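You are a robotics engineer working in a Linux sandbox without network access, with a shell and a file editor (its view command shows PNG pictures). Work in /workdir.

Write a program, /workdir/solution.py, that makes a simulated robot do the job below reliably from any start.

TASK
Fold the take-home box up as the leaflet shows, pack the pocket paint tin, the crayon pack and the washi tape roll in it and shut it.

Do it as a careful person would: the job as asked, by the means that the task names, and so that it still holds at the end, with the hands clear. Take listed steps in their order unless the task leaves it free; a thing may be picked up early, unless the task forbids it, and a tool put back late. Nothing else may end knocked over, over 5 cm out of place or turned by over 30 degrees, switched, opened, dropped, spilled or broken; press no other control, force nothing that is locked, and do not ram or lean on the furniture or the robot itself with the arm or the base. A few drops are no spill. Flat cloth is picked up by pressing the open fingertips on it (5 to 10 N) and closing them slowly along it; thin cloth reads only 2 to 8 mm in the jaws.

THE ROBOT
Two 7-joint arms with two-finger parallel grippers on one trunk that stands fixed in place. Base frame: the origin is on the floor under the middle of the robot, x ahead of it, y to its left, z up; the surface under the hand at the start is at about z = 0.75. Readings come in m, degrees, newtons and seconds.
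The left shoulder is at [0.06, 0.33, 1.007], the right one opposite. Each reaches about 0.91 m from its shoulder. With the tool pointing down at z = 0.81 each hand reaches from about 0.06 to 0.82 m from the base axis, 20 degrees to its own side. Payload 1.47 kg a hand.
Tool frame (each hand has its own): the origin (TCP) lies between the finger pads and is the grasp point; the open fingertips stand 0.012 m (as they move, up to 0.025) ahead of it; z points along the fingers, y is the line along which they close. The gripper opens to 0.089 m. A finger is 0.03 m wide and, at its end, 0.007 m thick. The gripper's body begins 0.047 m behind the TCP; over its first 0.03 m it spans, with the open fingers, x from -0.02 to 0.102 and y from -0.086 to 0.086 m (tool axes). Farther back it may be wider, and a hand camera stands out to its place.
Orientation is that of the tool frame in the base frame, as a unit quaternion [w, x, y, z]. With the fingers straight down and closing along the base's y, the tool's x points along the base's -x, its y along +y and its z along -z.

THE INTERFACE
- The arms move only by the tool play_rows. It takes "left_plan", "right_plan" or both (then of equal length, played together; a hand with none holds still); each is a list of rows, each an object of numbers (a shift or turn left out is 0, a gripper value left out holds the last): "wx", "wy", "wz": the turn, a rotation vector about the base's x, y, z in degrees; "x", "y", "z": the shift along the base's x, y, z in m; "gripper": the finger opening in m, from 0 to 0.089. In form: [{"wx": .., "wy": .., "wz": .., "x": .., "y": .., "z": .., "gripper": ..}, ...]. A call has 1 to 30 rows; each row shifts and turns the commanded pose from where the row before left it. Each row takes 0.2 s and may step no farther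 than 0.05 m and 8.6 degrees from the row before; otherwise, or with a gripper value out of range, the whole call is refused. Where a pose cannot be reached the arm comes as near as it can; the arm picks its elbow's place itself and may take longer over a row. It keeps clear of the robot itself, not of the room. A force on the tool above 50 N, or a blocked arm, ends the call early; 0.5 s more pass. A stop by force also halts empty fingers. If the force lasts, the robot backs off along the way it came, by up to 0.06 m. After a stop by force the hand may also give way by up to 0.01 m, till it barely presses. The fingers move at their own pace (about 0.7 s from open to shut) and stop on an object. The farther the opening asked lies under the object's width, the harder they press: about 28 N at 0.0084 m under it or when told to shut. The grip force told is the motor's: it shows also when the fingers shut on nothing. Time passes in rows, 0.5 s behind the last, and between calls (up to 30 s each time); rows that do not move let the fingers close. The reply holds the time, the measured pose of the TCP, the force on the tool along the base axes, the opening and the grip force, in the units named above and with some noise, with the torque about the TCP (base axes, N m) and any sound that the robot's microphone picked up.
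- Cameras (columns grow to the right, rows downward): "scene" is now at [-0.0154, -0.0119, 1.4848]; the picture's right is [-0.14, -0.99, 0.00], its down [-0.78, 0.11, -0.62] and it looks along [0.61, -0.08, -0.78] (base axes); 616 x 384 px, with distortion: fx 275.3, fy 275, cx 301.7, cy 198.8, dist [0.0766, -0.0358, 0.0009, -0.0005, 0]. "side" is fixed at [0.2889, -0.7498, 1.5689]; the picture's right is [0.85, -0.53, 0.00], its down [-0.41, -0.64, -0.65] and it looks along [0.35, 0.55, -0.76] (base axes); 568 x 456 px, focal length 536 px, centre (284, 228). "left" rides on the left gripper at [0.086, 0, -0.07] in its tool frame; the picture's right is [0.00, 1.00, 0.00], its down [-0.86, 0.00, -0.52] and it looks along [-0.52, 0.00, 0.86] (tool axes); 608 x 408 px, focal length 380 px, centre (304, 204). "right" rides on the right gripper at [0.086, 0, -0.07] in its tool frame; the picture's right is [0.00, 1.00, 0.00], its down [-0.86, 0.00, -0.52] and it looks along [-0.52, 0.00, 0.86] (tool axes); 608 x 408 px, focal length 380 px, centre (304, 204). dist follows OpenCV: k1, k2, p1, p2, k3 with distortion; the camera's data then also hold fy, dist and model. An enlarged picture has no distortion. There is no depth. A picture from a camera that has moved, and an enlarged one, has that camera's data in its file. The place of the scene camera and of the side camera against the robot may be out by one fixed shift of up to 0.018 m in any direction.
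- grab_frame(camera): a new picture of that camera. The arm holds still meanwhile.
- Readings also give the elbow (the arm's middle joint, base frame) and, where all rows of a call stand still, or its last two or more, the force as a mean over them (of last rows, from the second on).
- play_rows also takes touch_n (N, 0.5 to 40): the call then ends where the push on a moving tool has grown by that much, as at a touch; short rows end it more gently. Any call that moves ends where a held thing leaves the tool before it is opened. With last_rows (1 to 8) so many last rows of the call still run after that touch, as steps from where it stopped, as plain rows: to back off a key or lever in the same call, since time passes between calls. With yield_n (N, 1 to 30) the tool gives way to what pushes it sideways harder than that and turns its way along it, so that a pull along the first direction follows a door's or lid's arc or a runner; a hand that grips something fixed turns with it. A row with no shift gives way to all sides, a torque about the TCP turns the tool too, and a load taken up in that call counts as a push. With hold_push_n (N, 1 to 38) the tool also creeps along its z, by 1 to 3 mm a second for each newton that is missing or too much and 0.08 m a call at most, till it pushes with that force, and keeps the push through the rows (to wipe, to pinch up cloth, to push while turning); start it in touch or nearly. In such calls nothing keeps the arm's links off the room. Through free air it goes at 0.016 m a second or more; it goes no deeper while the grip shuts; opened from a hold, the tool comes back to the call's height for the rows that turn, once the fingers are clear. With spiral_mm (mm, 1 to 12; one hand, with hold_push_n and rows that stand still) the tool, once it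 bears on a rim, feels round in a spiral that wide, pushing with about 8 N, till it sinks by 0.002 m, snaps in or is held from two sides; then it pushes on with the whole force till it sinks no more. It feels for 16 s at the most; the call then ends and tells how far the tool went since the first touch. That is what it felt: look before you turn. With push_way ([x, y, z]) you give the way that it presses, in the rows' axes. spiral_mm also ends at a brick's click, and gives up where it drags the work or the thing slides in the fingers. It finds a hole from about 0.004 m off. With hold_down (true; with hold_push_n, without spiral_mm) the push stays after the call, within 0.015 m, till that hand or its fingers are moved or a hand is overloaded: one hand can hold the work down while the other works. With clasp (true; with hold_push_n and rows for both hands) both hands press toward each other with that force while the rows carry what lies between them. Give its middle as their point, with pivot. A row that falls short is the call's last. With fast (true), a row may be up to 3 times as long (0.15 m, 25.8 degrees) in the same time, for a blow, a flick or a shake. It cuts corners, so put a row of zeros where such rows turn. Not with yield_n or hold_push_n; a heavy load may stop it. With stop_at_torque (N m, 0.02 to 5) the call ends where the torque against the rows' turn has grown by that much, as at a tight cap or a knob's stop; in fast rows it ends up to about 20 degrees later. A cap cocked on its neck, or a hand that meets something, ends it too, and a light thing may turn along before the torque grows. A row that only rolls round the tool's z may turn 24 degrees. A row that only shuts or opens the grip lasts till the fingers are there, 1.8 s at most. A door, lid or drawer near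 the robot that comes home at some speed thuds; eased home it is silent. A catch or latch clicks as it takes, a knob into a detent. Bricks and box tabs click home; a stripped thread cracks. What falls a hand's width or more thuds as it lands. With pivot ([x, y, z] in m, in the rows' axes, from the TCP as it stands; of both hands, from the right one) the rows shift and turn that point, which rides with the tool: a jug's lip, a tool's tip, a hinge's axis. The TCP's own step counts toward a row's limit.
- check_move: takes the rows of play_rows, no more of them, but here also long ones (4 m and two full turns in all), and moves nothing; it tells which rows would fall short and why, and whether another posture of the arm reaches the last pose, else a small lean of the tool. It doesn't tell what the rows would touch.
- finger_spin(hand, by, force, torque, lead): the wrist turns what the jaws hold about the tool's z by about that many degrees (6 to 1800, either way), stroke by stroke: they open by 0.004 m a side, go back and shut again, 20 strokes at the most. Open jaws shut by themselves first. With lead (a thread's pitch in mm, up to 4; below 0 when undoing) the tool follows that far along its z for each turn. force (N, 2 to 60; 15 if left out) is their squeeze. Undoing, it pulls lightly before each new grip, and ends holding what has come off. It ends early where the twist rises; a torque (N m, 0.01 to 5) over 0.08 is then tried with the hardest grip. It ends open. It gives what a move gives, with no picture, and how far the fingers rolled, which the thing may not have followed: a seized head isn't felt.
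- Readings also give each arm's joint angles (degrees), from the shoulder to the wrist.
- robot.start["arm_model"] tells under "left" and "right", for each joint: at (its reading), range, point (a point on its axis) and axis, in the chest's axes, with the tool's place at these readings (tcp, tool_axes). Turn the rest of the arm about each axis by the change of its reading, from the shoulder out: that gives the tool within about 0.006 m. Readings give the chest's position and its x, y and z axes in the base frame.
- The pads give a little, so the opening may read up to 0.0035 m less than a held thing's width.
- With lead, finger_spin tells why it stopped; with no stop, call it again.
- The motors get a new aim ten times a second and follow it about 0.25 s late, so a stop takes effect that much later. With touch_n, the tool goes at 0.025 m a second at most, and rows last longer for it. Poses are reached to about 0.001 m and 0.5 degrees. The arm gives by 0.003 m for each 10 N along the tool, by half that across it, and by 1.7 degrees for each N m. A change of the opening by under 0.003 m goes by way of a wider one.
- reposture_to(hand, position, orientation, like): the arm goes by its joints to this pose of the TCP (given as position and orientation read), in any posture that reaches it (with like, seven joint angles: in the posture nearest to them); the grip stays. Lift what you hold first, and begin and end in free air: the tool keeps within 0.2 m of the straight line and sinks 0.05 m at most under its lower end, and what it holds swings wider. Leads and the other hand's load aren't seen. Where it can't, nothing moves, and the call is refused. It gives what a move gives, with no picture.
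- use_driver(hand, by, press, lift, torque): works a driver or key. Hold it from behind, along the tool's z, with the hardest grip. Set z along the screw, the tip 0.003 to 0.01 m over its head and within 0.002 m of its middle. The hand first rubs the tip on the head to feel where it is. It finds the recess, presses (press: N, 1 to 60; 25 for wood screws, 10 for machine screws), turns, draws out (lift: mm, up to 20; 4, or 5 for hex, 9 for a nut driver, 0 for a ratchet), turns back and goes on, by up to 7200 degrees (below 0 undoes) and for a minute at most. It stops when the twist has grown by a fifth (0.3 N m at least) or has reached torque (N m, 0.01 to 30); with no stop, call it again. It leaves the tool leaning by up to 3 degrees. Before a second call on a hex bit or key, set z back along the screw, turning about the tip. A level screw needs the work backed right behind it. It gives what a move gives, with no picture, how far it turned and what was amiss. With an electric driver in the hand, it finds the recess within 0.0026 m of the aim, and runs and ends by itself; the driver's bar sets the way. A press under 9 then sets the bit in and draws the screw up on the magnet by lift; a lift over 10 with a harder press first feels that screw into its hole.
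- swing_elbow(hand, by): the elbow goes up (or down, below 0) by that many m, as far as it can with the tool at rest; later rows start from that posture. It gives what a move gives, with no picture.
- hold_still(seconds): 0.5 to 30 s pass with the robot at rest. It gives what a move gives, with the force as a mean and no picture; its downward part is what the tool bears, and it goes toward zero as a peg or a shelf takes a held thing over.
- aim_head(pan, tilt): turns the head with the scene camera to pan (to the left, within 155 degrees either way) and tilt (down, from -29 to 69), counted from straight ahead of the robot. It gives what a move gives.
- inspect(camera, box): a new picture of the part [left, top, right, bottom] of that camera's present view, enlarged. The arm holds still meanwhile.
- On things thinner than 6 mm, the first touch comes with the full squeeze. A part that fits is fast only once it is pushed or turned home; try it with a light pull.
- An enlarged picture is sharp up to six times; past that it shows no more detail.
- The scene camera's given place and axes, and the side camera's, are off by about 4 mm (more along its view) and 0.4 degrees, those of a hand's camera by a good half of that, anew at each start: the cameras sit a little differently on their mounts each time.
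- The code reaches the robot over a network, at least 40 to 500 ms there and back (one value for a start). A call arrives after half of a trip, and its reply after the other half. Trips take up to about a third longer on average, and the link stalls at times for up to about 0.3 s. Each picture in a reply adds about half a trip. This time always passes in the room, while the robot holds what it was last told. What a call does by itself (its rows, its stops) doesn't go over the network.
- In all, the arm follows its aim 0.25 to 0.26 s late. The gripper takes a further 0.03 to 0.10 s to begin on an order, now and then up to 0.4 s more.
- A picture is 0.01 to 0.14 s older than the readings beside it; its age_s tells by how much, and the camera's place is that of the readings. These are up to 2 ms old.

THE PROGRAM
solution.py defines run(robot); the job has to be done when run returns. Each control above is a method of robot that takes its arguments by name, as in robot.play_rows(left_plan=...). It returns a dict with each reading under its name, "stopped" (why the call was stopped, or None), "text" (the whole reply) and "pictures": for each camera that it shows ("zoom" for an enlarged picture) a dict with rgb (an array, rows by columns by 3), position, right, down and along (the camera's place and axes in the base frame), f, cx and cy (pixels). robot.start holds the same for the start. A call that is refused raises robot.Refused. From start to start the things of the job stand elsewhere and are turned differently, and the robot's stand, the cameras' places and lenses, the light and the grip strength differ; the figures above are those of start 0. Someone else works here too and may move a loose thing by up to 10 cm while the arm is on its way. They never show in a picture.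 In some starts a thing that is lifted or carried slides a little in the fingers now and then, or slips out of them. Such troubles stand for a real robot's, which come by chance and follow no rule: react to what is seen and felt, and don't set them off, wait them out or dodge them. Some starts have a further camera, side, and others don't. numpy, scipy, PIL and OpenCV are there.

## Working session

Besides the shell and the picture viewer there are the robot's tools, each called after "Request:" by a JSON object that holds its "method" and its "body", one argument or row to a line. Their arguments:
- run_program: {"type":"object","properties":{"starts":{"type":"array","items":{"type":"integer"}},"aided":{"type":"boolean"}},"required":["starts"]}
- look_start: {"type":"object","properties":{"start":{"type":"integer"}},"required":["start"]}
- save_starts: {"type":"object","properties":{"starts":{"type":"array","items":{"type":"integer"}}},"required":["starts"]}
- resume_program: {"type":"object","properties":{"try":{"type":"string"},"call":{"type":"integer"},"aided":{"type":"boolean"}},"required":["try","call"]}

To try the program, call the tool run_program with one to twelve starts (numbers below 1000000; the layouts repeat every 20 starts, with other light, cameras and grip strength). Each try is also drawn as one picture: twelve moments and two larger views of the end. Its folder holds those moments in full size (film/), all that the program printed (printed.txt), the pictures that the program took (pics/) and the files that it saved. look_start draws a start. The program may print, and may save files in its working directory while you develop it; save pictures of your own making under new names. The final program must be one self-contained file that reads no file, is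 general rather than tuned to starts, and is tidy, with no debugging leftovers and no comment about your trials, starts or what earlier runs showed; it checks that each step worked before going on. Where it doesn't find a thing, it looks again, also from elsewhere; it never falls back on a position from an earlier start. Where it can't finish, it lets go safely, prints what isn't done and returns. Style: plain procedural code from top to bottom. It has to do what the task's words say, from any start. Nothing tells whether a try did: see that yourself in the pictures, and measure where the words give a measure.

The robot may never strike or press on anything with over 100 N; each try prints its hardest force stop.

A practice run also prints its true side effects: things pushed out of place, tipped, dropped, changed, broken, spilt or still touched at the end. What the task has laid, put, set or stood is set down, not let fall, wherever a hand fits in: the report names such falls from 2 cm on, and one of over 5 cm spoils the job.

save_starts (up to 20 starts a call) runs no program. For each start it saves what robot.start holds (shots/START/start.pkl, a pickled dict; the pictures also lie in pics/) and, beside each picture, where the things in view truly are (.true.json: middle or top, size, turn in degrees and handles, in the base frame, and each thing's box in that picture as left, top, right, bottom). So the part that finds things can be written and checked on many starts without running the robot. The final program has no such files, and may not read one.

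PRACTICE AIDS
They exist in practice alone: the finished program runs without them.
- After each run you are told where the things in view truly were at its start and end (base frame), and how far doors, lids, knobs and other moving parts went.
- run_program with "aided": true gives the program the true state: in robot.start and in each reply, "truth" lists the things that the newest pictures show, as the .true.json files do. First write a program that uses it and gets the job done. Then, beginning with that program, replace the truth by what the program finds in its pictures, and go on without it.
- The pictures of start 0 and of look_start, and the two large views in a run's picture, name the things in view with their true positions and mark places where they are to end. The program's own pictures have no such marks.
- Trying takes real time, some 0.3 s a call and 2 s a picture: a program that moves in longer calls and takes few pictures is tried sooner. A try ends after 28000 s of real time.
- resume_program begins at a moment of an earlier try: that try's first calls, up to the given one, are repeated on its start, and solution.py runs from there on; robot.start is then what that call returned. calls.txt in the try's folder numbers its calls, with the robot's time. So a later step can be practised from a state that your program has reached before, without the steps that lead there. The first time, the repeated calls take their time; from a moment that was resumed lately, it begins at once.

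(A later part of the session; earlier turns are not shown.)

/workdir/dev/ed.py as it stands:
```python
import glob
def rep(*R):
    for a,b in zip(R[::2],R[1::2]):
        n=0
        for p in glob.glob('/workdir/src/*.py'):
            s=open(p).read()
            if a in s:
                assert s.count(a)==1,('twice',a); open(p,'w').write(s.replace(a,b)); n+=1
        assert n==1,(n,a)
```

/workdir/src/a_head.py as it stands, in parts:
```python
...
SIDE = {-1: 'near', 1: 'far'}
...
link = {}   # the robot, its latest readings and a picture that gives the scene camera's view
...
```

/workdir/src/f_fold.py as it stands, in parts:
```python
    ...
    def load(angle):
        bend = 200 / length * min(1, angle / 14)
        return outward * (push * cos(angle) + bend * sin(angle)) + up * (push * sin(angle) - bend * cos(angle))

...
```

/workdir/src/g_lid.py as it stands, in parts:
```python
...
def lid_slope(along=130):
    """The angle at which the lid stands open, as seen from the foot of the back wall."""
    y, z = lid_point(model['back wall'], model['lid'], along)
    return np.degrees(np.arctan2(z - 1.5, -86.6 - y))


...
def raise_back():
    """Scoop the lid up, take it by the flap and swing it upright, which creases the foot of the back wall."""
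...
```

Request:
{"method": "resume_program", "body": {
  "try": "107_start621",
  "call": 338
}}

```text
start 621: the program ran to its end; ended at 771 s after 104 calls; force stops 2, the hardest at 50 N; side effects: none; picture: runs/110_start621/film.png
truly, at the start (base frame, m): take-home box middle [0.473, -0.179, 0.751], turned 141.0 degrees; pocket paint tin middle [0.453, 0.156, 0.759], turned -111.0 degrees; take-home box inside top [0.472, -0.18, 0.753], turned 141.0 degrees; crayon pack middle [0.603, 0.113, 0.759], turned -110.0 degrees; washi tape roll middle [0.384, 0.069, 0.759], turned -89.0 degrees; take-home box right front ear middle [0.459, -0.024, 0.751], turned to -0.0 degrees (shut 90.0, open 0.0); take-home box back wall middle [0.402, -0.267, 0.751], turned to -0.0 degrees (shut 90.0, open 0.0); take-home box right back ear middle [0.318, -0.199, 0.751], turned to 0.0 degrees (shut 90.0, open 0.0); take-home box inner wall middle [0.581, -0.045, 0.751], turned to -0.0 degrees (shut 90.0, open 0.0); take-home box right side middle [0.389, -0.111, 0.751], turned to -0.0 degrees (shut 90.0, open 0.0); take-home box wall top middle [0.563, -0.068, 0.751], turned to -0.0 degrees (shut 90.0, open 0.0); take-home box front wall middle [0.544, -0.091, 0.751], turned to -0.0 degrees (shut 90.0, open 0.0); take-home box left back ear middle [0.486, -0.334, 0.751], turned to 0.0 degrees (shut 90.0, open 0.0); take-home box left side middle [0.557, -0.247, 0.751], turned to -0.0 degrees (shut 90.0, open 0.0); take-home box lid middle [0.334, -0.351, 0.751], turned to -0.0 degrees (shut 90.0, open 0.0); take-home box right lid wing middle [0.256, -0.293, 0.751], turned to 0.0 degrees (shut 90.0, open 0.0)
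truly, at the end (base frame, m): take-home box middle [0.431, -0.135, 0.751], turned -180.0 degrees; pocket paint tin middle [0.451, 0.192, 0.759], turned -111.0 degrees; take-home box inside top [0.431, -0.136, 0.753], turned -180.0 degrees; crayon pack middle [0.603, 0.113, 0.759], turned -110.0 degrees; washi tape roll middle [0.346, 0.149, 0.759], turned -90.0 degrees; take-home box lid flap middle [0.431, -0.449, 0.815], turned to -0.5 degrees (shut 90.0, open 0.0); take-home box right lid wing middle [0.354, -0.348, 0.802], turned to 89.1 degrees (shut 90.0, open 0.0); take-home box lid middle [0.431, -0.351, 0.782], turned to 15.5 degrees (shut 90.0, open 0.0); take-home box left lid wing middle [0.516, -0.348, 0.801], turned to 67.7 degrees (shut 90.0, open 0.0); take-home box right back ear middle [0.379, -0.219, 0.778], turned to 87.0 degrees (shut 90.0, open 0.0); take-home box back wall middle [0.431, -0.248, 0.753], turned to 3.7 degrees (shut 90.0, open 0.0); take-home box left back ear middle [0.484, -0.221, 0.778], turned to 83.8 degrees (shut 90.0, open 0.0)
truly, parts that move: take-home box right front ear turns from 90 (shut) to 0 (open) degrees: -0 at the start, -0 to 89.6 on the way, 89.6 at the end; take-home box back wall turns from 90 (shut) to 0 (open) degrees: -0 at the start, -0.1 to 38.1 on the way, 3.7 at the end; take-home box right back ear turns from 90 (shut) to 0 (open) degrees: 0 at the start, 0 to 87.4 on the way, 87 at the end; take-home box inner wall turns from 90 (shut) to 0 (open) degrees: -0 at the start, -0 to 85.9 on the way, 85.9 at the end; take-home box right side turns from 90 (shut) to 0 (open) degrees: -0 at the start, -0 to 89.7 on the way, 89.7 at the end; take-home box wall top turns from 90 (shut) to 0 (open) degrees: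 -0 at the start, -0 to 93.9 on the way, 93.4 at the end; take-home box front wall turns from 90 (shut) to 0 (open) degrees: -0 at the start, -0 to 90.5 on the way, 89.5 at the end; take-home box left back ear turns from 90 (shut) to 0 (open) degrees: 0 at the start, 0 to 85.7 on the way, 83.8 at the end
#10 fold the far wing @325 t=587
  L332 (427,-127,-0.1) A=91 B=90 C=90 sF=90 sN=89 efF=90 efN=90 ebF=84 ebN=89 bk=28 lid=6 wN=87
  L339 (427,-127,-0.1) bk=30 lid=4
  L352 (426,-124,-0.3) sF=88 ebF=82 ebN=84 bk=17 lid=6
Could not fold the far wing: the far wing did not come up.
  L359 (426,-125,-0.2) bk=15 lid=9
#10 fold the far wing @359 t=649
  L360 (427,-125,-0.2) ebN=86
  L367 (428,-126,-0.2)
Could not fold the far wing: the right hand was stopped in row 1 (left hand): the force on the tool passed its limit at 50 N (the readings are from after the stop); the commanded pose is now the measured one.
  L381 (422,-109,-2.5) bk=6 lid=13 wF=57
#10 fold the far wing @381 t=688
  L382 (423,-109,-2.6) sF=90
  L393 (429,-131,0.3) ebN=88 lid=15 wF=54
  L400 (429,-131,0.1)
  L413 (429,-131,-0.1) wF=70
  L414 (429,-132,-0.1) ebF=84
Could not fold the far wing: the right hand was stopped in row 6 (right hand): the force on the tool passed its limit at 50 N (the readings are from after the stop); the commanded pose is now the measured one.
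  L428 (430,-133,0.0)
#10 fold the far wing @428 t=770
dev stop
```

```bash
cd /workdir; python - <<'EOF'
import glob,re,pickle,numpy as np
G={};exec(open('src/a_head.py').read()+open('src/g_lid.py').read(),G)
for f in sorted(glob.glob('runs/09[3-9]*/state9_*.pkl')+glob.glob('runs/10*/state9_*.pkl')+glob.glob('runs/09[3-9]*/state10_*.pkl')+glob.glob('runs/10*/state10_*.pkl')+glob.glob('runs/110*/state10_*.pkl')):
    m=pickle.load(open(f,'rb'))['model']; G['model'].update(m)
    print(f[5:], 'bk %.0f lid %.0f slope %.0f'%(m['back wall'],m['lid'],G['lid_slope']()),end=' | ')
EOF
echo; grep -n "" runs/110_start621/calls.txt | sed -n '390,398p'; grep -n "def look" -A32 src/c_see.py
```

```text
093_start307/state10_365.pkl bk 29 lid 9 slope 36 | 093_start307/state9_308.pkl bk 28 lid 7 slope 34 | 093_start307/state9_343.pkl bk 29 lid 8 slope 35 | 093_start312/state10_307.pkl bk 27 lid 12 slope 35 | 093_start312/state9_280.pkl bk 27 lid 9 slope 33 | 093_start318/state10_338.pkl bk 27 lid 10 slope 34 | 093_start318/state9_310.pkl bk 28 lid 9 slope 34 | 097_start400/state10_357.pkl bk 26 lid 12 slope 34 | 097_start400/state9_330.pkl bk 26 lid 11 slope 34 | 097_start401/state10_317.pkl bk 29 lid 9 slope 35 | 097_start401/state9_289.pkl bk 29 lid 8 slope 34 | 097_start405/state10_343.pkl bk 24 lid 11 slope 32 | 097_start405/state9_314.pkl bk 24 lid 11 slope 32 | 097_start406/state10_334.pkl bk 29 lid 7 slope 34 | 097_start406/state9_306.pkl bk 29 lid 7 slope 34 | 097_start409/state10_423.pkl bk 29 lid 10 slope 36 | 097_start409/state9_396.pkl bk 29 lid 7 slope 34 | 097_start410/state10_322.pkl bk 28 lid 12 slope 37 | 097_start410/state9_292.pkl bk 29 lid 11 slope 37 | 097_start412/state10_287.pkl bk 26 lid 11 slope 33 | 097_start412/state9_260.pkl bk 26 lid 10 slope 33 | 097_start413/state10_322.pkl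 bk 29 lid 11 slope 37 | 097_start413/state9_295.pkl bk 29 lid 7 slope 34 | 097_start415/state10_377.pkl bk 2 lid 30 slope 23 | 097_start415/state9_347.pkl bk 4 lid 27 slope 23 | 097_start418/state10_319.pkl bk 28 lid 9 slope 35 | 097_start418/state10_340.pkl bk 28 lid 5 slope 32 | 097_start418/state9_291.pkl bk 27 lid 7 slope 32 | 102_start506/state9_266.pkl bk 27 lid 9 slope 33 | 102_start506/state9_285.pkl bk 26 lid 7 slope 31 | 103_start506/state9_267.pkl bk 27 lid 9 slope 33 | 103_start506/state9_302.pkl bk 26 lid 7 slope 31 | 103_start506/state9_341.pkl bk 27 lid 7 slope 32 | 104_start506/state10_353.pkl bk 27 lid 9 slope 34 | 104_start506/state9_287.pkl bk 28 lid 6 slope 33 | 104_start506/state9_322.pkl bk 28 lid 8 slope 34 | 104_start526/state10_304.pkl bk 25 lid 10 slope 32 | 104_start526/state9_277.pkl bk 26 lid 10 slope 33 | 104_start538/state10_321.pkl bk 28 lid 10 slope 36 | 104_start538/state9_293.pkl bk 28 lid 7 slope 33 | 106_start621/state10_324.pkl bk 28 lid 11 slope 36 | 107_start621/state10_325.pkl bk 28 lid 11 slope 36 | 109_start621/state10_325.pkl bk 28 lid 11 slope 36 | 110_start621/state10_325.pkl bk 28 lid 11 slope 36 | 110_start621/state10_359.pkl bk 15 lid 9 slope 21 | 110_start621/state10_381.pkl bk 6 lid 13 slope 15 | 110_start621/state10_428.pkl bk 5 lid 14 slope 15 | 
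390:390 679.7 s play_rows
391:391 680.7 s play_rows
392:392 686.2 s play_rows
393:393 687.3 s play_rows
394:394 688.2 s reposture_to
395:395 688.3 s inspect
396:396 688.9 s inspect
397:397 692.3 s play_rows
398:398 693.1 s play_rows
271:def look(guesses=({},)):
272-    """Measure the box again, and search the table for it if it is not where it was."""
273-    for _ in range(2):
274-        if fit_box(close_up(np.vstack([polygon for guess in guesses for polygon in corners({**model, **guess})])),
275-                   guesses):
276-            return
277-        search_box(photo('scene'), model['yaw'] + np.arange(-30, 31, 3))
278-    raise RuntimeError('the box does not look as it should')
279-
280-
281-def item_outline(name, place, height=0.0):
282-    length, width = ITEMS[name][:2]
283-    shape = ([(1, 1), (1, -1), (-1, -1), (-1, 1)] if length > width
284-             else [(cos(angle), sin(angle)) for angle in range(0, 360, 30)])
285-    return [(x * length / 2, y * width / 2, 0) for x, y in shape] @ rz(place[2]).T + [*place[:2], TABLE + height]
286-
287-
288-def find_item(shot, name, mask):
289-    """The item's place and turn (x, y, yaw) in the base frame, or None if its colour's mask does not show it whole."""
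290-    length, width, height, _ = ITEMS[name]
291-    coarse = (from_above(shot, mask, height) > 0.4) & (distance_from(link['table']) < 30)
292-    _, labels = cv2.connectedComponents(cv2.dilate(coarse.astype(np.uint8), np.ones((3, 3))))
293-    areas = np.bincount(labels[coarse], minlength=1)
294-    for label in [label for label in np.argsort(-areas)[:4] if areas[label] > 20]:
295-        patch = GRID[labels == label].mean(0) + np.stack(np.meshgrid(np.arange(-80, 80), np.arange(-80, 80)), -1)
296-        pixels = project(shot, np.dstack([patch, np.full((160, 160), TABLE + height)]), model)
297-        fine = cv2.morphologyEx((sample(mask, pixels) > 0.5).astype(np.uint8), cv2.MORPH_OPEN, np.ones((3, 3)))
298-        fine = (fine > 0) & (at_cells((labels == label).astype(np.float32), patch) > 0.1)
299-        if not fine.any():
300-            continue
301-        middle, sizes, yaw = cv2.minAreaRect(patch[fine].astype(np.float32))
302-        extra = np.array([max(sizes) - length, min(sizes) - width])
303-        if extra.min() > -9 and extra.max() < 25:
```

```bash
cd /workdir; PYTHONPATH=dev python - <<'EOF'
from ed import rep
rep("""    name = f'{SIDE[s]} wing'
    link['shapes']""","""    name = f'{SIDE[s]} wing'
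    if lid_slope() < 22:
        raise_back()
    link['shapes']""")
EOF
python dev/build.py dev first=10 last=10 v=1 retries=2 from=110_start621 k=2
```

```text
resume 110_start621 call 381
```

Request:
{"method": "resume_program", "body": {
  "try": "110_start621",
  "call": 395
}}

```text
start 621: the program ran to its end; ended at 774 s after 50 calls; force stops 1, the hardest at 50 N; side effects: kit box is still touched; picture: runs/111_start621/film.png
truly, at the start (base frame, m): take-home box middle [0.473, -0.179, 0.751], turned 141.0 degrees; pocket paint tin middle [0.453, 0.156, 0.759], turned -111.0 degrees; take-home box inside top [0.472, -0.18, 0.753], turned 141.0 degrees; crayon pack middle [0.603, 0.113, 0.759], turned -110.0 degrees; washi tape roll middle [0.384, 0.069, 0.759], turned -89.0 degrees; take-home box right front ear middle [0.459, -0.024, 0.751], turned to -0.0 degrees (shut 90.0, open 0.0); take-home box back wall middle [0.402, -0.267, 0.751], turned to -0.0 degrees (shut 90.0, open 0.0); take-home box right back ear middle [0.318, -0.199, 0.751], turned to 0.0 degrees (shut 90.0, open 0.0); take-home box inner wall middle [0.581, -0.045, 0.751], turned to -0.0 degrees (shut 90.0, open 0.0); take-home box right side middle [0.389, -0.111, 0.751], turned to -0.0 degrees (shut 90.0, open 0.0); take-home box wall top middle [0.563, -0.068, 0.751], turned to -0.0 degrees (shut 90.0, open 0.0); take-home box front wall middle [0.544, -0.091, 0.751], turned to -0.0 degrees (shut 90.0, open 0.0); take-home box left back ear middle [0.486, -0.334, 0.751], turned to 0.0 degrees (shut 90.0, open 0.0); take-home box left side middle [0.557, -0.247, 0.751], turned to -0.0 degrees (shut 90.0, open 0.0); take-home box lid middle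 [0.334, -0.351, 0.751], turned to -0.0 degrees (shut 90.0, open 0.0); take-home box right lid wing middle [0.256, -0.293, 0.751], turned to 0.0 degrees (shut 90.0, open 0.0)
truly, at the end (base frame, m): take-home box middle [0.43, -0.139, 0.751], turned -180.0 degrees; pocket paint tin middle [0.451, 0.192, 0.759], turned -111.0 degrees; take-home box inside top [0.43, -0.141, 0.753], turned -180.0 degrees; washi tape roll middle [0.346, 0.149, 0.759], turned -90.0 degrees; take-home box right side middle [0.349, -0.139, 0.778], turned to 89.6 degrees (shut 90.0, open 0.0); take-home box left side middle [0.512, -0.139, 0.778], turned to 89.6 degrees (shut 90.0, open 0.0); take-home box right back ear middle [0.378, -0.224, 0.778], turned to 87.4 degrees (shut 90.0, open 0.0); take-home box inner wall middle [0.43, -0.059, 0.778], turned to 85.9 degrees (shut 90.0, open 0.0); take-home box left back ear middle [0.483, -0.225, 0.778], turned to 83.9 degrees (shut 90.0, open 0.0); take-home box front wall middle [0.43, -0.052, 0.778], turned to 89.5 degrees (shut 90.0, open 0.0); take-home box back wall middle [0.43, -0.249, 0.764], turned to 27.4 degrees (shut 90.0, open 0.0); take-home box lid middle [0.431, -0.329, 0.835], turned to 19.2 degrees (shut 90.0, open 0.0); take-home box lid flap middle [0.431, -0.399, 0.911], turned to 5.0 degrees (shut 90.0, open 0.0); take-home box right lid wing middle [0.353, -0.316, 0.852], turned to 89.1 degrees (shut 90.0, open 0.0); take-home box left lid wing middle [0.508, -0.316, 0.852], turned to 89.6 degrees (shut 90.0, open 0.0); box leaflet middle [0.816, -0.174, 0.883], turned -95.0 degrees
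truly, parts that move: take-home box right front ear turns from 90 (shut) to 0 (open) degrees: -0 at the start, -0 to 89.6 on the way, 89.6 at the end; take-home box back wall turns from 90 (shut) to 0 (open) degrees: -0 at the start, -0.1 to 41.6 on the way, 27.4 at the end; take-home box right back ear turns from 90 (shut) to 0 (open) degrees: 0 at the start, 0 to 87.5 on the way, 87.4 at the end; take-home box inner wall turns from 90 (shut) to 0 (open) degrees: -0 at the start, -0 to 85.9 on the way, 85.9 at the end; take-home box right side turns from 90 (shut) to 0 (open) degrees: -0 at the start, -0 to 89.7 on the way, 89.6 at the end; take-home box wall top turns from 90 (shut) to 0 (open) degrees: -0 at the start, -0 to 93.4 on the way, 93.3 at the end; take-home box front wall turns from 90 (shut) to 0 (open) degrees: -0 at the start, -0 to 90.5 on the way, 89.5 at the end; take-home box left back ear turns from 90 (shut) to 0 (open) degrees: 0 at the start, 0 to 86 on the way, 83.9 at the end
#10 fold the far wing @382 t=688
  L383 (423,-109,-2.5) A=91 B=90 C=90 sF=90 sN=89 efF=90 efN=90 ebF=83 ebN=88 bk=5 lid=15 wF=55 wN=87
  L394 (428,-132,0.1)
  L401 (428,-132,-0.1)
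  L415 (429,-137,0.1) bk=28 lid=11
  L418 (429,-136,0.1) wF=57
  L431 (430,-136,-0.0) lid=19 wF=92
The box is folded, packed and shut.
```

```bash
cd /workdir; ls runs/111_start621/stops.txt 2>&1; python dev/build.py final; cp solution.py dev/final_v4.py; diff dev/final_v3.py solution.py; awk 'length>120' solution.py; python -m pyflakes solution.py 2>&1 | head
```

```text
ls: cannot access 'runs/111_start621/stops.txt': No such file or directory
879c879
<             move('left', [carried(goal, floor - 7, end_yaw)], step=4, touch_n=3)
---
>             move('left', [carried(goal, floor + height, end_yaw) for height in np.linspace(2, -7, 7)], 4, touch_n=3)
1188a1189
>     """Hold the box with spread fingers so that it cannot turn, and set them down anew if they begin to buckle."""
1189a1191,1192
>     if tips_now('left')[2] < 6.5:
>         stow('left')
1239a1243,1244
>     if lid_slope() < 22:
>         raise_back()
1264a1270
>         hold_for_lid()
1371c1377
<                 if opening(hand) > 1.5 and force(hand)[2] < 12:
---
>                 if 1.5 < opening(hand) < 55 and force(hand)[2] < 12:
python3.13: No module named pyflakes
```

Request:
{"method": "run_program", "body": {
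  "starts": [700,701,702,703,704,705,706,707,708,709,710,711]
}}

```text
start 700: the program ran to its end; ended at 841 s after 496 calls; force stops 0; side effects: none; picture: runs/112_start700/film.png
truly, at the start (base frame, m): take-home box middle [0.626, -0.22, 0.751], turned -179.0 degrees; pocket paint tin middle [0.51, 0.098, 0.759], turned 156.0 degrees; take-home box inside top [0.626, -0.221, 0.753], turned -179.0 degrees; crayon pack middle [0.786, 0.158, 0.759], turned -171.0 degrees; washi tape roll middle [0.634, 0.047, 0.759], turned -111.0 degrees; take-home box right side middle [0.518, -0.222, 0.751], turned to -0.0 degrees (shut 90.0, open 0.0); take-home box right back ear middle [0.52, -0.334, 0.751], turned to 0.0 degrees (shut 90.0, open 0.0); take-home box back wall middle [0.628, -0.333, 0.751], turned to -0.0 degrees (shut 90.0, open 0.0); take-home box right front ear middle [0.516, -0.109, 0.751], turned to -0.0 degrees (shut 90.0, open 0.0); take-home box right lid wing middle [0.533, -0.446, 0.751], turned to 0.0 degrees (shut 90.0, open 0.0); take-home box front wall middle [0.624, -0.106, 0.751], turned to -0.0 degrees (shut 90.0, open 0.0); take-home box lid middle [0.631, -0.441, 0.751], turned to 0.0 degrees (shut 90.0, open 0.0); take-home box wall top middle [0.623, -0.076, 0.751], turned to -0.0 degrees (shut 90.0, open 0.0); take-home box left side middle [0.734, -0.217, 0.751], turned to -0.0 degrees (shut 90.0, open 0.0); take-home box left back ear middle [0.736, -0.33, 0.751], turned to 0.0 degrees (shut 90.0, open 0.0); take-home box inner wall middle [0.622, -0.047, 0.751], turned to -0.0 degrees (shut 90.0, open 0.0)
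truly, at the end (base frame, m): take-home box middle [0.519, -0.056, 0.751], turned -180.0 degrees; pocket paint tin middle [0.487, -0.088, 0.762], turned 90.0 degrees; take-home box inside top [0.519, -0.057, 0.753], turned -180.0 degrees; crayon pack middle [0.552, -0.08, 0.762], turned -90.0 degrees; washi tape roll middle [0.497, -0.016, 0.762], turned -157.0 degrees
truly, parts that move: take-home box right side turns from 90 (shut) to 0 (open) degrees: -0 at the start, -0 to 158.2 on the way, 89.5 at the end; take-home box right back ear turns from 90 (shut) to 0 (open) degrees: 0 at the start, -68 to 163.1 on the way, 89.5 at the end; take-home box back wall turns from 90 (shut) to 0 (open) degrees: -0 at the start, -0 to 90.5 on the way, 87.6 at the end; take-home box right front ear turns from 90 (shut) to 0 (open) degrees: -0 at the start, -68.1 to 155.2 on the way, 89.6 at the end; take-home box right lid wing turns from 90 (shut) to 0 (open) degrees: 0 at the start, 0 to 163.5 on the way, 88 at the end; take-home box front wall turns from 90 (shut) to 0 (open) degrees: -0 at the start, -0.1 to 90.5 on the way, 89.5 at the end; take-home box lid turns from 90 (shut) to 0 (open) degrees: 0 at the start, -0.3 to 92.9 on the way, 92.9 at the end; take-home box wall top turns from 90 (shut) to 0 (open) degrees: -0 at the start, -0 to 118.7 on the way, 92.4 at the end
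The box is folded, packed and shut.

start 701: the program ran to its end; ended at 862 s after 475 calls; force stops 0; side effects: none; picture: runs/112_start701/film.png
truly, at the start (base frame, m): take-home box middle [0.473, -0.179, 0.751], turned 141.0 degrees; pocket paint tin middle [0.453, 0.156, 0.759], turned -111.0 degrees; take-home box inside top [0.472, -0.18, 0.753], turned 141.0 degrees; crayon pack middle [0.603, 0.113, 0.759], turned -110.0 degrees; washi tape roll middle [0.384, 0.069, 0.759], turned -89.0 degrees; take-home box right side middle [0.389, -0.111, 0.751], turned to -0.0 degrees (shut 90.0, open 0.0); take-home box back wall middle [0.402, -0.267, 0.751], turned to -0.0 degrees (shut 90.0, open 0.0); take-home box right back ear middle [0.318, -0.199, 0.751], turned to 0.0 degrees (shut 90.0, open 0.0); take-home box right front ear middle [0.459, -0.024, 0.751], turned to -0.0 degrees (shut 90.0, open 0.0); take-home box left side middle [0.557, -0.247, 0.751], turned to -0.0 degrees (shut 90.0, open 0.0); take-home box front wall middle [0.544, -0.091, 0.751], turned to -0.0 degrees (shut 90.0, open 0.0); take-home box left back ear middle [0.486, -0.334, 0.751], turned to 0.0 degrees (shut 90.0, open 0.0); take-home box wall top middle [0.563, -0.068, 0.751], turned to -0.0 degrees (shut 90.0, open 0.0); take-home box lid middle [0.334, -0.351, 0.751], turned to -0.0 degrees (shut 90.0, open 0.0); take-home box right lid wing middle [0.256, -0.293, 0.751], turned to 0.0 degrees (shut 90.0, open 0.0); take-home box inner wall middle [0.581, -0.045, 0.751], turned to -0.0 degrees (shut 90.0, open 0.0)
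truly, at the end (base frame, m): take-home box middle [0.429, -0.128, 0.751], turned 179.0 degrees; pocket paint tin middle [0.393, -0.157, 0.762], turned -91.0 degrees; take-home box inside top [0.429, -0.13, 0.753], turned 179.0 degrees; crayon pack middle [0.46, -0.152, 0.762], turned -91.0 degrees; washi tape roll middle [0.405, -0.086, 0.762], turned -136.0 degrees; take-home box right back ear middle [0.375, -0.211, 0.778], turned to 89.5 degrees (shut 90.0, open 0.0); take-home box back wall middle [0.427, -0.216, 0.778], turned to 87.6 degrees (shut 90.0, open 0.0); take-home box left back ear middle [0.48, -0.212, 0.778], turned to 89.5 degrees (shut 90.0, open 0.0); take-home box lid middle [0.429, -0.135, 0.805], turned to 92.2 degrees (shut 90.0, open 0.0); take-home box right lid wing middle [0.352, -0.13, 0.784], turned to 90.7 degrees (shut 90.0, open 0.0)
truly, parts that move: take-home box right side turns from 90 (shut) to 0 (open) degrees: -0 at the start, -0 to 153.8 on the way, 89.6 at the end; take-home box back wall turns from 90 (shut) to 0 (open) degrees: -0 at the start, -0 to 90.5 on the way, 87.6 at the end; take-home box right back ear turns from 90 (shut) to 0 (open) degrees: 0 at the start, -53 to 161.9 on the way, 89.5 at the end; take-home box right front ear turns from 90 (shut) to 0 (open) degrees: -0 at the start, -53.1 to 156 on the way, 89.6 at the end; take-home box left side turns from 90 (shut) to 0 (open) degrees: -0 at the start, -0 to 158.1 on the way, 89.6 at the end; take-home box front wall turns from 90 (shut) to 0 (open) degrees: -0 at the start, -0 to 90.6 on the way, 89.5 at the end; take-home box left back ear turns from 90 (shut) to 0 (open) degrees: 0 at the start, -66.9 to 162.9 on the way, 89.5 at the end; take-home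 box wall top turns from 90 (shut) to 0 (open) degrees: -0 at the start, -0 to 122.8 on the way, 93.7 at the end
The box is folded, packed and shut.

start 702: the program ran to its end; ended at 846 s after 477 calls; force stops 0; side effects: none; picture: runs/112_start702/film.png
truly, at the start (base frame, m): take-home box middle [0.533, -0.229, 0.751], turned -164.0 degrees; pocket paint tin middle [0.55, 0.133, 0.759], turned -97.0 degrees; take-home box inside top [0.533, -0.231, 0.753], turned -164.0 degrees; crayon pack middle [0.7, -0.055, 0.759], turned -79.0 degrees; washi tape roll middle [0.468, 0.024, 0.759], turned -5.0 degrees; take-home box right side middle [0.429, -0.259, 0.751], turned to -0.0 degrees (shut 90.0, open 0.0); take-home box right front ear middle [0.398, -0.151, 0.751], turned to -0.0 degrees (shut 90.0, open 0.0); take-home box right back ear middle [0.46, -0.367, 0.751], turned to 0.0 degrees (shut 90.0, open 0.0); take-home box front wall middle [0.502, -0.121, 0.751], turned to -0.0 degrees (shut 90.0, open 0.0); take-home box wall top middle [0.493, -0.092, 0.751], turned to -0.0 degrees (shut 90.0, open 0.0); take-home box inner wall middle [0.485, -0.063, 0.751], turned to -0.0 degrees (shut 90.0, open 0.0); take-home box back wall middle [0.564, -0.338, 0.751], turned to -0.0 degrees (shut 90.0, open 0.0); take-home box left side middle [0.637, -0.2, 0.751], turned to -0.0 degrees (shut 90.0, open 0.0); take-home box right lid wing middle [0.501, -0.472, 0.751], turned to 0.0 degrees (shut 90.0, open 0.0); take-home box left front ear middle [0.606, -0.091, 0.751], turned to -0.0 degrees (shut 90.0, open 0.0); take-home box left back ear middle [0.668, -0.308, 0.751], turned to 0.0 degrees (shut 90.0, open 0.0)
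truly, at the end (base frame, m): take-home box middle [0.518, -0.063, 0.751], turned -180.0 degrees; pocket paint tin middle [0.483, -0.095, 0.762], turned -89.0 degrees; take-home box inside top [0.518, -0.065, 0.753], turned -180.0 degrees; crayon pack middle [0.549, -0.091, 0.762], turned -90.0 degrees; washi tape roll middle [0.496, -0.024, 0.762], turned -48.0 degrees
truly, parts that move: take-home box right side turns from 90 (shut) to 0 (open) degrees: -0 at the start, -0 to 158.1 on the way, 89.6 at the end; take-home box right front ear turns from 90 (shut) to 0 (open) degrees: -0 at the start, -68.2 to 154.7 on the way, 89.6 at the end; take-home box right back ear turns from 90 (shut) to 0 (open) degrees: 0 at the start, -68.1 to 163 on the way, 89.5 at the end; take-home box front wall turns from 90 (shut) to 0 (open) degrees: -0 at the start, -0.1 to 91.2 on the way, 89.5 at the end; take-home box wall top turns from 90 (shut) to 0 (open) degrees: -0 at the start, -0 to 120.2 on the way, 93.8 at the end; take-home box inner wall turns from 90 (shut) to 0 (open) degrees: -0 at the start, -0.1 to 107 on the way, 85.4 at the end; take-home box back wall turns from 90 (shut) to 0 (open) degrees: -0 at the start, -0 to 90.5 on the way, 87.6 at the end; take-home box left side turns from 90 (shut) to 0 (open) degrees: -0 at the start, -0 to 154.7 on the way, 89.6 at the end
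The box is folded, packed and shut.

start 703: the program ran to its end; ended at 811 s after 469 calls; force stops 0; side effects: none; picture: runs/112_start703/film.png
truly, at the start (base frame, m): take-home box middle [0.555, -0.304, 0.751], turned -179.0 degrees; pocket paint tin middle [0.383, 0.116, 0.759], turned -26.0 degrees; take-home box inside top [0.555, -0.305, 0.753], turned -179.0 degrees; crayon pack middle [0.497, 0.159, 0.759], turned -34.0 degrees; washi tape roll middle [0.548, -0.05, 0.759], turned -12.0 degrees; take-home box right side middle [0.447, -0.305, 0.751], turned to -0.0 degrees (shut 90.0, open 0.0); take-home box right front ear middle [0.445, -0.193, 0.751], turned to -0.0 degrees (shut 90.0, open 0.0); take-home box right back ear middle [0.449, -0.418, 0.751], turned to 0.0 degrees (shut 90.0, open 0.0); take-home box front wall middle [0.553, -0.19, 0.751], turned to -0.0 degrees (shut 90.0, open 0.0); take-home box wall top middle [0.553, -0.161, 0.751], turned to -0.0 degrees (shut 90.0, open 0.0); take-home box back wall middle [0.557, -0.417, 0.751], turned to -0.0 degrees (shut 90.0, open 0.0); take-home box inner wall middle [0.552, -0.131, 0.751], turned to -0.0 degrees (shut 90.0, open 0.0); take-home box right lid wing middle [0.461, -0.53, 0.751], turned to 0.0 degrees (shut 90.0, open 0.0)
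truly, at the end (base frame, m): take-home box middle [0.427, -0.134, 0.751], turned 179.0 degrees; pocket paint tin middle [0.391, -0.165, 0.762], turned -91.0 degrees; take-home box inside top [0.427, -0.136, 0.753], turned 179.0 degrees; crayon pack middle [0.455, -0.166, 0.762], turned -91.0 degrees; washi tape roll middle [0.409, -0.09, 0.762], turned -13.0 degrees; take-home box right back ear middle [0.373, -0.217, 0.778], turned to 89.5 degrees (shut 90.0, open 0.0); take-home box back wall middle [0.425, -0.222, 0.778], turned to 87.6 degrees (shut 90.0, open 0.0); take-home box left back ear middle [0.477, -0.219, 0.778], turned to 89.5 degrees (shut 90.0, open 0.0); take-home box lid middle [0.427, -0.141, 0.804], turned to 92.4 degrees (shut 90.0, open 0.0); take-home box right lid wing middle [0.349, -0.136, 0.784], turned to 88.0 degrees (shut 90.0, open 0.0); folded painting t-shirt middle [0.689, 0.526, 0.781], turned -89.0 degrees
truly, parts that move: take-home box right side turns from 90 (shut) to 0 (open) degrees: -0 at the start, -0 to 158.3 on the way, 89.6 at the end; take-home box right front ear turns from 90 (shut) to 0 (open) degrees: -0 at the start, -68.4 to 156.9 on the way, 89.6 at the end; take-home box right back ear turns from 90 (shut) to 0 (open) degrees: 0 at the start, -68.4 to 163.6 on the way, 89.5 at the end; take-home box front wall turns from 90 (shut) to 0 (open) degrees: -0 at the start, -0.1 to 90.6 on the way, 89.5 at the end; take-home box wall top turns from 90 (shut) to 0 (open) degrees: -0 at the start, -0 to 121.7 on the way, 93.8 at the end; take-home box back wall turns from 90 (shut) to 0 (open) degrees: -0 at the start, -0 to 90.5 on the way, 87.6 at the end; take-home box inner wall turns from 90 (shut) to 0 (open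) degrees: -0 at the start, -0.2 to 109.7 on the way, 85.4 at the end; take-home box right lid wing turns from 90 (shut) to 0 (open) degrees: 0 at the start, 0 to 165.6 on the way, 88 at the end
The box is folded, packed and shut.

start 704: the program ran to its end; ended at 835 s after 478 calls; force stops 0; side effects: none; picture: runs/112_start704/film.png
truly, at the start (base frame, m): take-home box middle [0.51, -0.161, 0.751], turned -161.0 degrees; pocket paint tin middle [0.434, 0.136, 0.759], turned -32.0 degrees; take-home box inside top [0.51, -0.163, 0.753], turned -161.0 degrees; crayon pack middle [0.727, 0.046, 0.759], turned -42.0 degrees; washi tape roll middle [0.593, 0.108, 0.759], turned 42.0 degrees; take-home box inner wall middle [0.454, 0.002, 0.751], turned to -0.0 degrees (shut 90.0, open 0.0); take-home box right side middle [0.407, -0.196, 0.751], turned to -0.0 degrees (shut 90.0, open 0.0); take-home box right back ear middle [0.444, -0.302, 0.751], turned to 0.0 degrees (shut 90.0, open 0.0); take-home box wall top middle [0.463, -0.026, 0.751], turned to -0.0 degrees (shut 90.0, open 0.0); take-home box right front ear middle [0.371, -0.089, 0.751], turned to -0.0 degrees (shut 90.0, open 0.0); take-home box back wall middle [0.546, -0.268, 0.751], turned to -0.0 degrees (shut 90.0, open 0.0); take-home box left front ear middle [0.576, -0.02, 0.751], turned to -0.0 degrees (shut 90.0, open 0.0); take-home box front wall middle [0.473, -0.054, 0.751], turned to -0.0 degrees (shut 90.0, open 0.0); take-home box right lid wing middle [0.49, -0.405, 0.751], turned to 0.0 degrees (shut 90.0, open 0.0); take-home box lid middle [0.581, -0.37, 0.751], turned to 0.0 degrees (shut 90.0, open 0.0); take-home box left side middle [0.612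, -0.126, 0.751], turned to -0.0 degrees (shut 90.0, open 0.0)
truly, at the end (base frame, m): take-home box middle [0.475, -0.091, 0.751], turned -178.0 degrees; pocket paint tin middle [0.443, -0.125, 0.762], turned -88.0 degrees; take-home box inside top [0.475, -0.093, 0.753], turned -178.0 degrees; crayon pack middle [0.508, -0.117, 0.762], turned -88.0 degrees; washi tape roll middle [0.45, -0.053, 0.762], turned -2.0 degrees; take-home box right back ear middle [0.425, -0.176, 0.778], turned to 89.5 degrees (shut 90.0, open 0.0); take-home box back wall middle [0.478, -0.179, 0.778], turned to 87.6 degrees (shut 90.0, open 0.0)
truly, parts that move: take-home box inner wall turns from 90 (shut) to 0 (open) degrees: -0 at the start, -1.6 to 108.9 on the way, 85.4 at the end; take-home box right side turns from 90 (shut) to 0 (open) degrees: -0 at the start, -0 to 158.1 on the way, 89.6 at the end; take-home box right back ear turns from 90 (shut) to 0 (open) degrees: 0 at the start, -68.3 to 162.5 on the way, 89.5 at the end; take-home box wall top turns from 90 (shut) to 0 (open) degrees: -0 at the start, -0 to 121.9 on the way, 93.8 at the end; take-home box right front ear turns from 90 (shut) to 0 (open) degrees: -0 at the start, -68.3 to 155.9 on the way, 89.6 at the end; take-home box back wall turns from 90 (shut) to 0 (open) degrees: -0 at the start, -0.1 to 90.5 on the way, 87.6 at the end; take-home box left front ear turns from 90 (shut) to 0 (open) degrees: -0 at the start, -62 to 155.9 on the way, 89.6 at the end; take-home box front wall turns from 90 (shut) to 0 (open) degrees: -0 at the start, -0 to 90.9 on the way, 89.5 at the end
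The box is folded, packed and shut.

start 705: the program ran to its end; ended at 869 s after 508 calls; force stops 0; side effects: none; picture: runs/112_start705/film.png
truly, at the start (base frame, m): take-home box middle [0.506, -0.105, 0.751], turned -172.0 degrees; pocket paint tin middle [0.598, 0.121, 0.759], turned 28.0 degrees; take-home box inside top [0.506, -0.107, 0.753], turned -172.0 degrees; crayon pack middle [0.393, 0.154, 0.759], turned 177.0 degrees; washi tape roll middle [0.354, 0.072, 0.759], turned -161.0 degrees; take-home box right side middle [0.399, -0.121, 0.751], turned to -0.0 degrees (shut 90.0, open 0.0); take-home box right back ear middle [0.415, -0.232, 0.751], turned to 0.0 degrees (shut 90.0, open 0.0); take-home box inner wall middle [0.481, 0.066, 0.751], turned to -0.0 degrees (shut 90.0, open 0.0); take-home box back wall middle [0.522, -0.217, 0.751], turned to -0.0 degrees (shut 90.0, open 0.0); take-home box wall top middle [0.485, 0.037, 0.751], turned to -0.0 degrees (shut 90.0, open 0.0); take-home box right front ear middle [0.382, -0.009, 0.751], turned to -0.0 degrees (shut 90.0, open 0.0); take-home box front wall middle [0.489, 0.007, 0.751], turned to -0.0 degrees (shut 90.0, open 0.0); take-home box right lid wing middle [0.442, -0.341, 0.751], turned to 0.0 degrees (shut 90.0, open 0.0); take-home box left side middle [0.613, -0.089, 0.751], turned to -0.0 degrees (shut 90.0, open 0.0); take-home box lid middle [0.538, -0.324, 0.751], turned to 0.0 degrees (shut 90.0, open 0.0); take-home box left back ear middle [0.629, -0.201, 0.751], turned to 0.0 degrees (shut 90.0, open 0.0)
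truly, at the end (base frame, m): take-home box middle [0.458, -0.099, 0.751], turned 179.0 degrees; pocket paint tin middle [0.425, -0.135, 0.762], turned 90.0 degrees; take-home box inside top [0.458, -0.101, 0.753], turned 179.0 degrees; crayon pack middle [0.489, -0.127, 0.762], turned 89.0 degrees; washi tape roll middle [0.434, -0.059, 0.762], turned 154.0 degrees; take-home box right back ear middle [0.405, -0.182, 0.778], turned to 89.5 degrees (shut 90.0, open 0.0); take-home box back wall middle [0.457, -0.187, 0.778], turned to 87.6 degrees (shut 90.0, open 0.0); take-home box left back ear middle [0.51, -0.183, 0.778], turned to 89.5 degrees (shut 90.0, open 0.0)
truly, parts that move: take-home box right side turns from 90 (shut) to 0 (open) degrees: -0 at the start, -0 to 154.3 on the way, 89.4 at the end; take-home box right back ear turns from 90 (shut) to 0 (open) degrees: 0 at the start, -54.6 to 163.3 on the way, 89.5 at the end; take-home box inner wall turns from 90 (shut) to 0 (open) degrees: -0 at the start, -1.5 to 108.4 on the way, 87.2 at the end; take-home box back wall turns from 90 (shut) to 0 (open) degrees: -0 at the start, -0.1 to 90.5 on the way, 87.6 at the end; take-home box wall top turns from 90 (shut) to 0 (open) degrees: -0 at the start, -0 to 127 on the way, 92 at the end; take-home box right front ear turns from 90 (shut) to 0 (open) degrees: -0 at the start, -54.7 to 155.1 on the way, 89.6 at the end; take-home box front wall turns from 90 (shut) to 0 (open) degrees: -0 at the start, -0.1 to 91.3 on the way, 89.5 at the end; take-home box right lid wing turns from 90 (shut) to 0 (open) degrees: 0 at the start, 0 to 164.1 on the way, 90.6 at the end
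Could not pack the items: the paint tin is not in the fingers.
The box is folded, packed and shut.

start 706: the program ran to its end; ended at 781 s after 443 calls; force stops 0; side effects: none; picture: runs/112_start706/film.png
truly, at the start (base frame, m): take-home box middle [0.329, -0.009, 0.751], turned 177.0 degrees; pocket paint tin middle [0.358, 0.286, 0.759], turned -119.0 degrees; take-home box inside top [0.329, -0.011, 0.753], turned 177.0 degrees; crayon pack middle [0.534, 0.259, 0.759], turned -67.0 degrees; washi tape roll middle [0.546, 0.152, 0.759], turned 142.0 degrees; take-home box left side middle [0.437, -0.015, 0.751], turned to -0.0 degrees (shut 90.0, open 0.0); take-home box left back ear middle [0.43, -0.128, 0.751], turned to 0.0 degrees (shut 90.0, open 0.0); take-home box left front ear middle [0.443, 0.097, 0.751], turned to -0.0 degrees (shut 90.0, open 0.0); take-home box back wall middle [0.322, -0.122, 0.751], turned to -0.0 degrees (shut 90.0, open 0.0); take-home box front wall middle [0.336, 0.104, 0.751], turned to -0.0 degrees (shut 90.0, open 0.0); box leaflet middle [0.643, -0.226, 0.883], turned -108.0 degrees; take-home box wall top middle [0.337, 0.134, 0.751], turned to -0.0 degrees (shut 90.0, open 0.0); take-home box left lid wing middle [0.413, -0.239, 0.751], turned to 0.0 degrees (shut 90.0, open 0.0); take-home box inner wall middle [0.339, 0.163, 0.751], turned to -0.0 degrees (shut 90.0, open 0.0); take-home box right side middle [0.221, -0.002, 0.751], turned to -0.0 degrees (shut 90.0, open 0.0); take-home box lid middle [0.315, -0.23, 0.751], turned to 0.0 degrees (shut 90.0, open 0.0)
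truly, at the end (base frame, m): take-home box middle [0.349, 0.058, 0.751], turned -164.0 degrees; pocket paint tin middle [0.324, 0.02, 0.762], turned -74.0 degrees; take-home box inside top [0.349, 0.056, 0.753], turned -164.0 degrees; crayon pack middle [0.387, 0.042, 0.762], turned -74.0 degrees; washi tape roll middle [0.315, 0.088, 0.762], turned 113.0 degrees; take-home box wall top middle [0.326, 0.138, 0.804], turned to 91.2 degrees (shut 90.0, open 0.0); take-home box left front ear middle [0.376, 0.152, 0.778], turned to 89.6 degrees (shut 90.0, open 0.0); take-home box front wall middle [0.325, 0.142, 0.778], turned to 89.5 degrees (shut 90.0, open 0.0); take-home box inner wall middle [0.327, 0.135, 0.778], turned to 88.1 degrees (shut 90.0, open 0.0); take-home box lid flap middle [0.328, 0.13, 0.782], turned to 87.2 degrees (shut 90.0, open 0.0); take-home box right front ear middle [0.275, 0.124, 0.778], turned to 89.6 degrees (shut 90.0, open 0.0); folded painting t-shirt middle [0.589, 0.675, 0.781], turned -89.0 degrees; take-home box lid middle [0.35, 0.051, 0.804], turned to 92.5 degrees (shut 90.0, open 0.0); take-home box left lid wing middle [0.424, 0.075, 0.784], turned to 89.3 degrees (shut 90.0, open 0.0); take-home box left side middle [0.427, 0.08, 0.778], turned to 89.3 degrees (shut 90.0, open 0.0)
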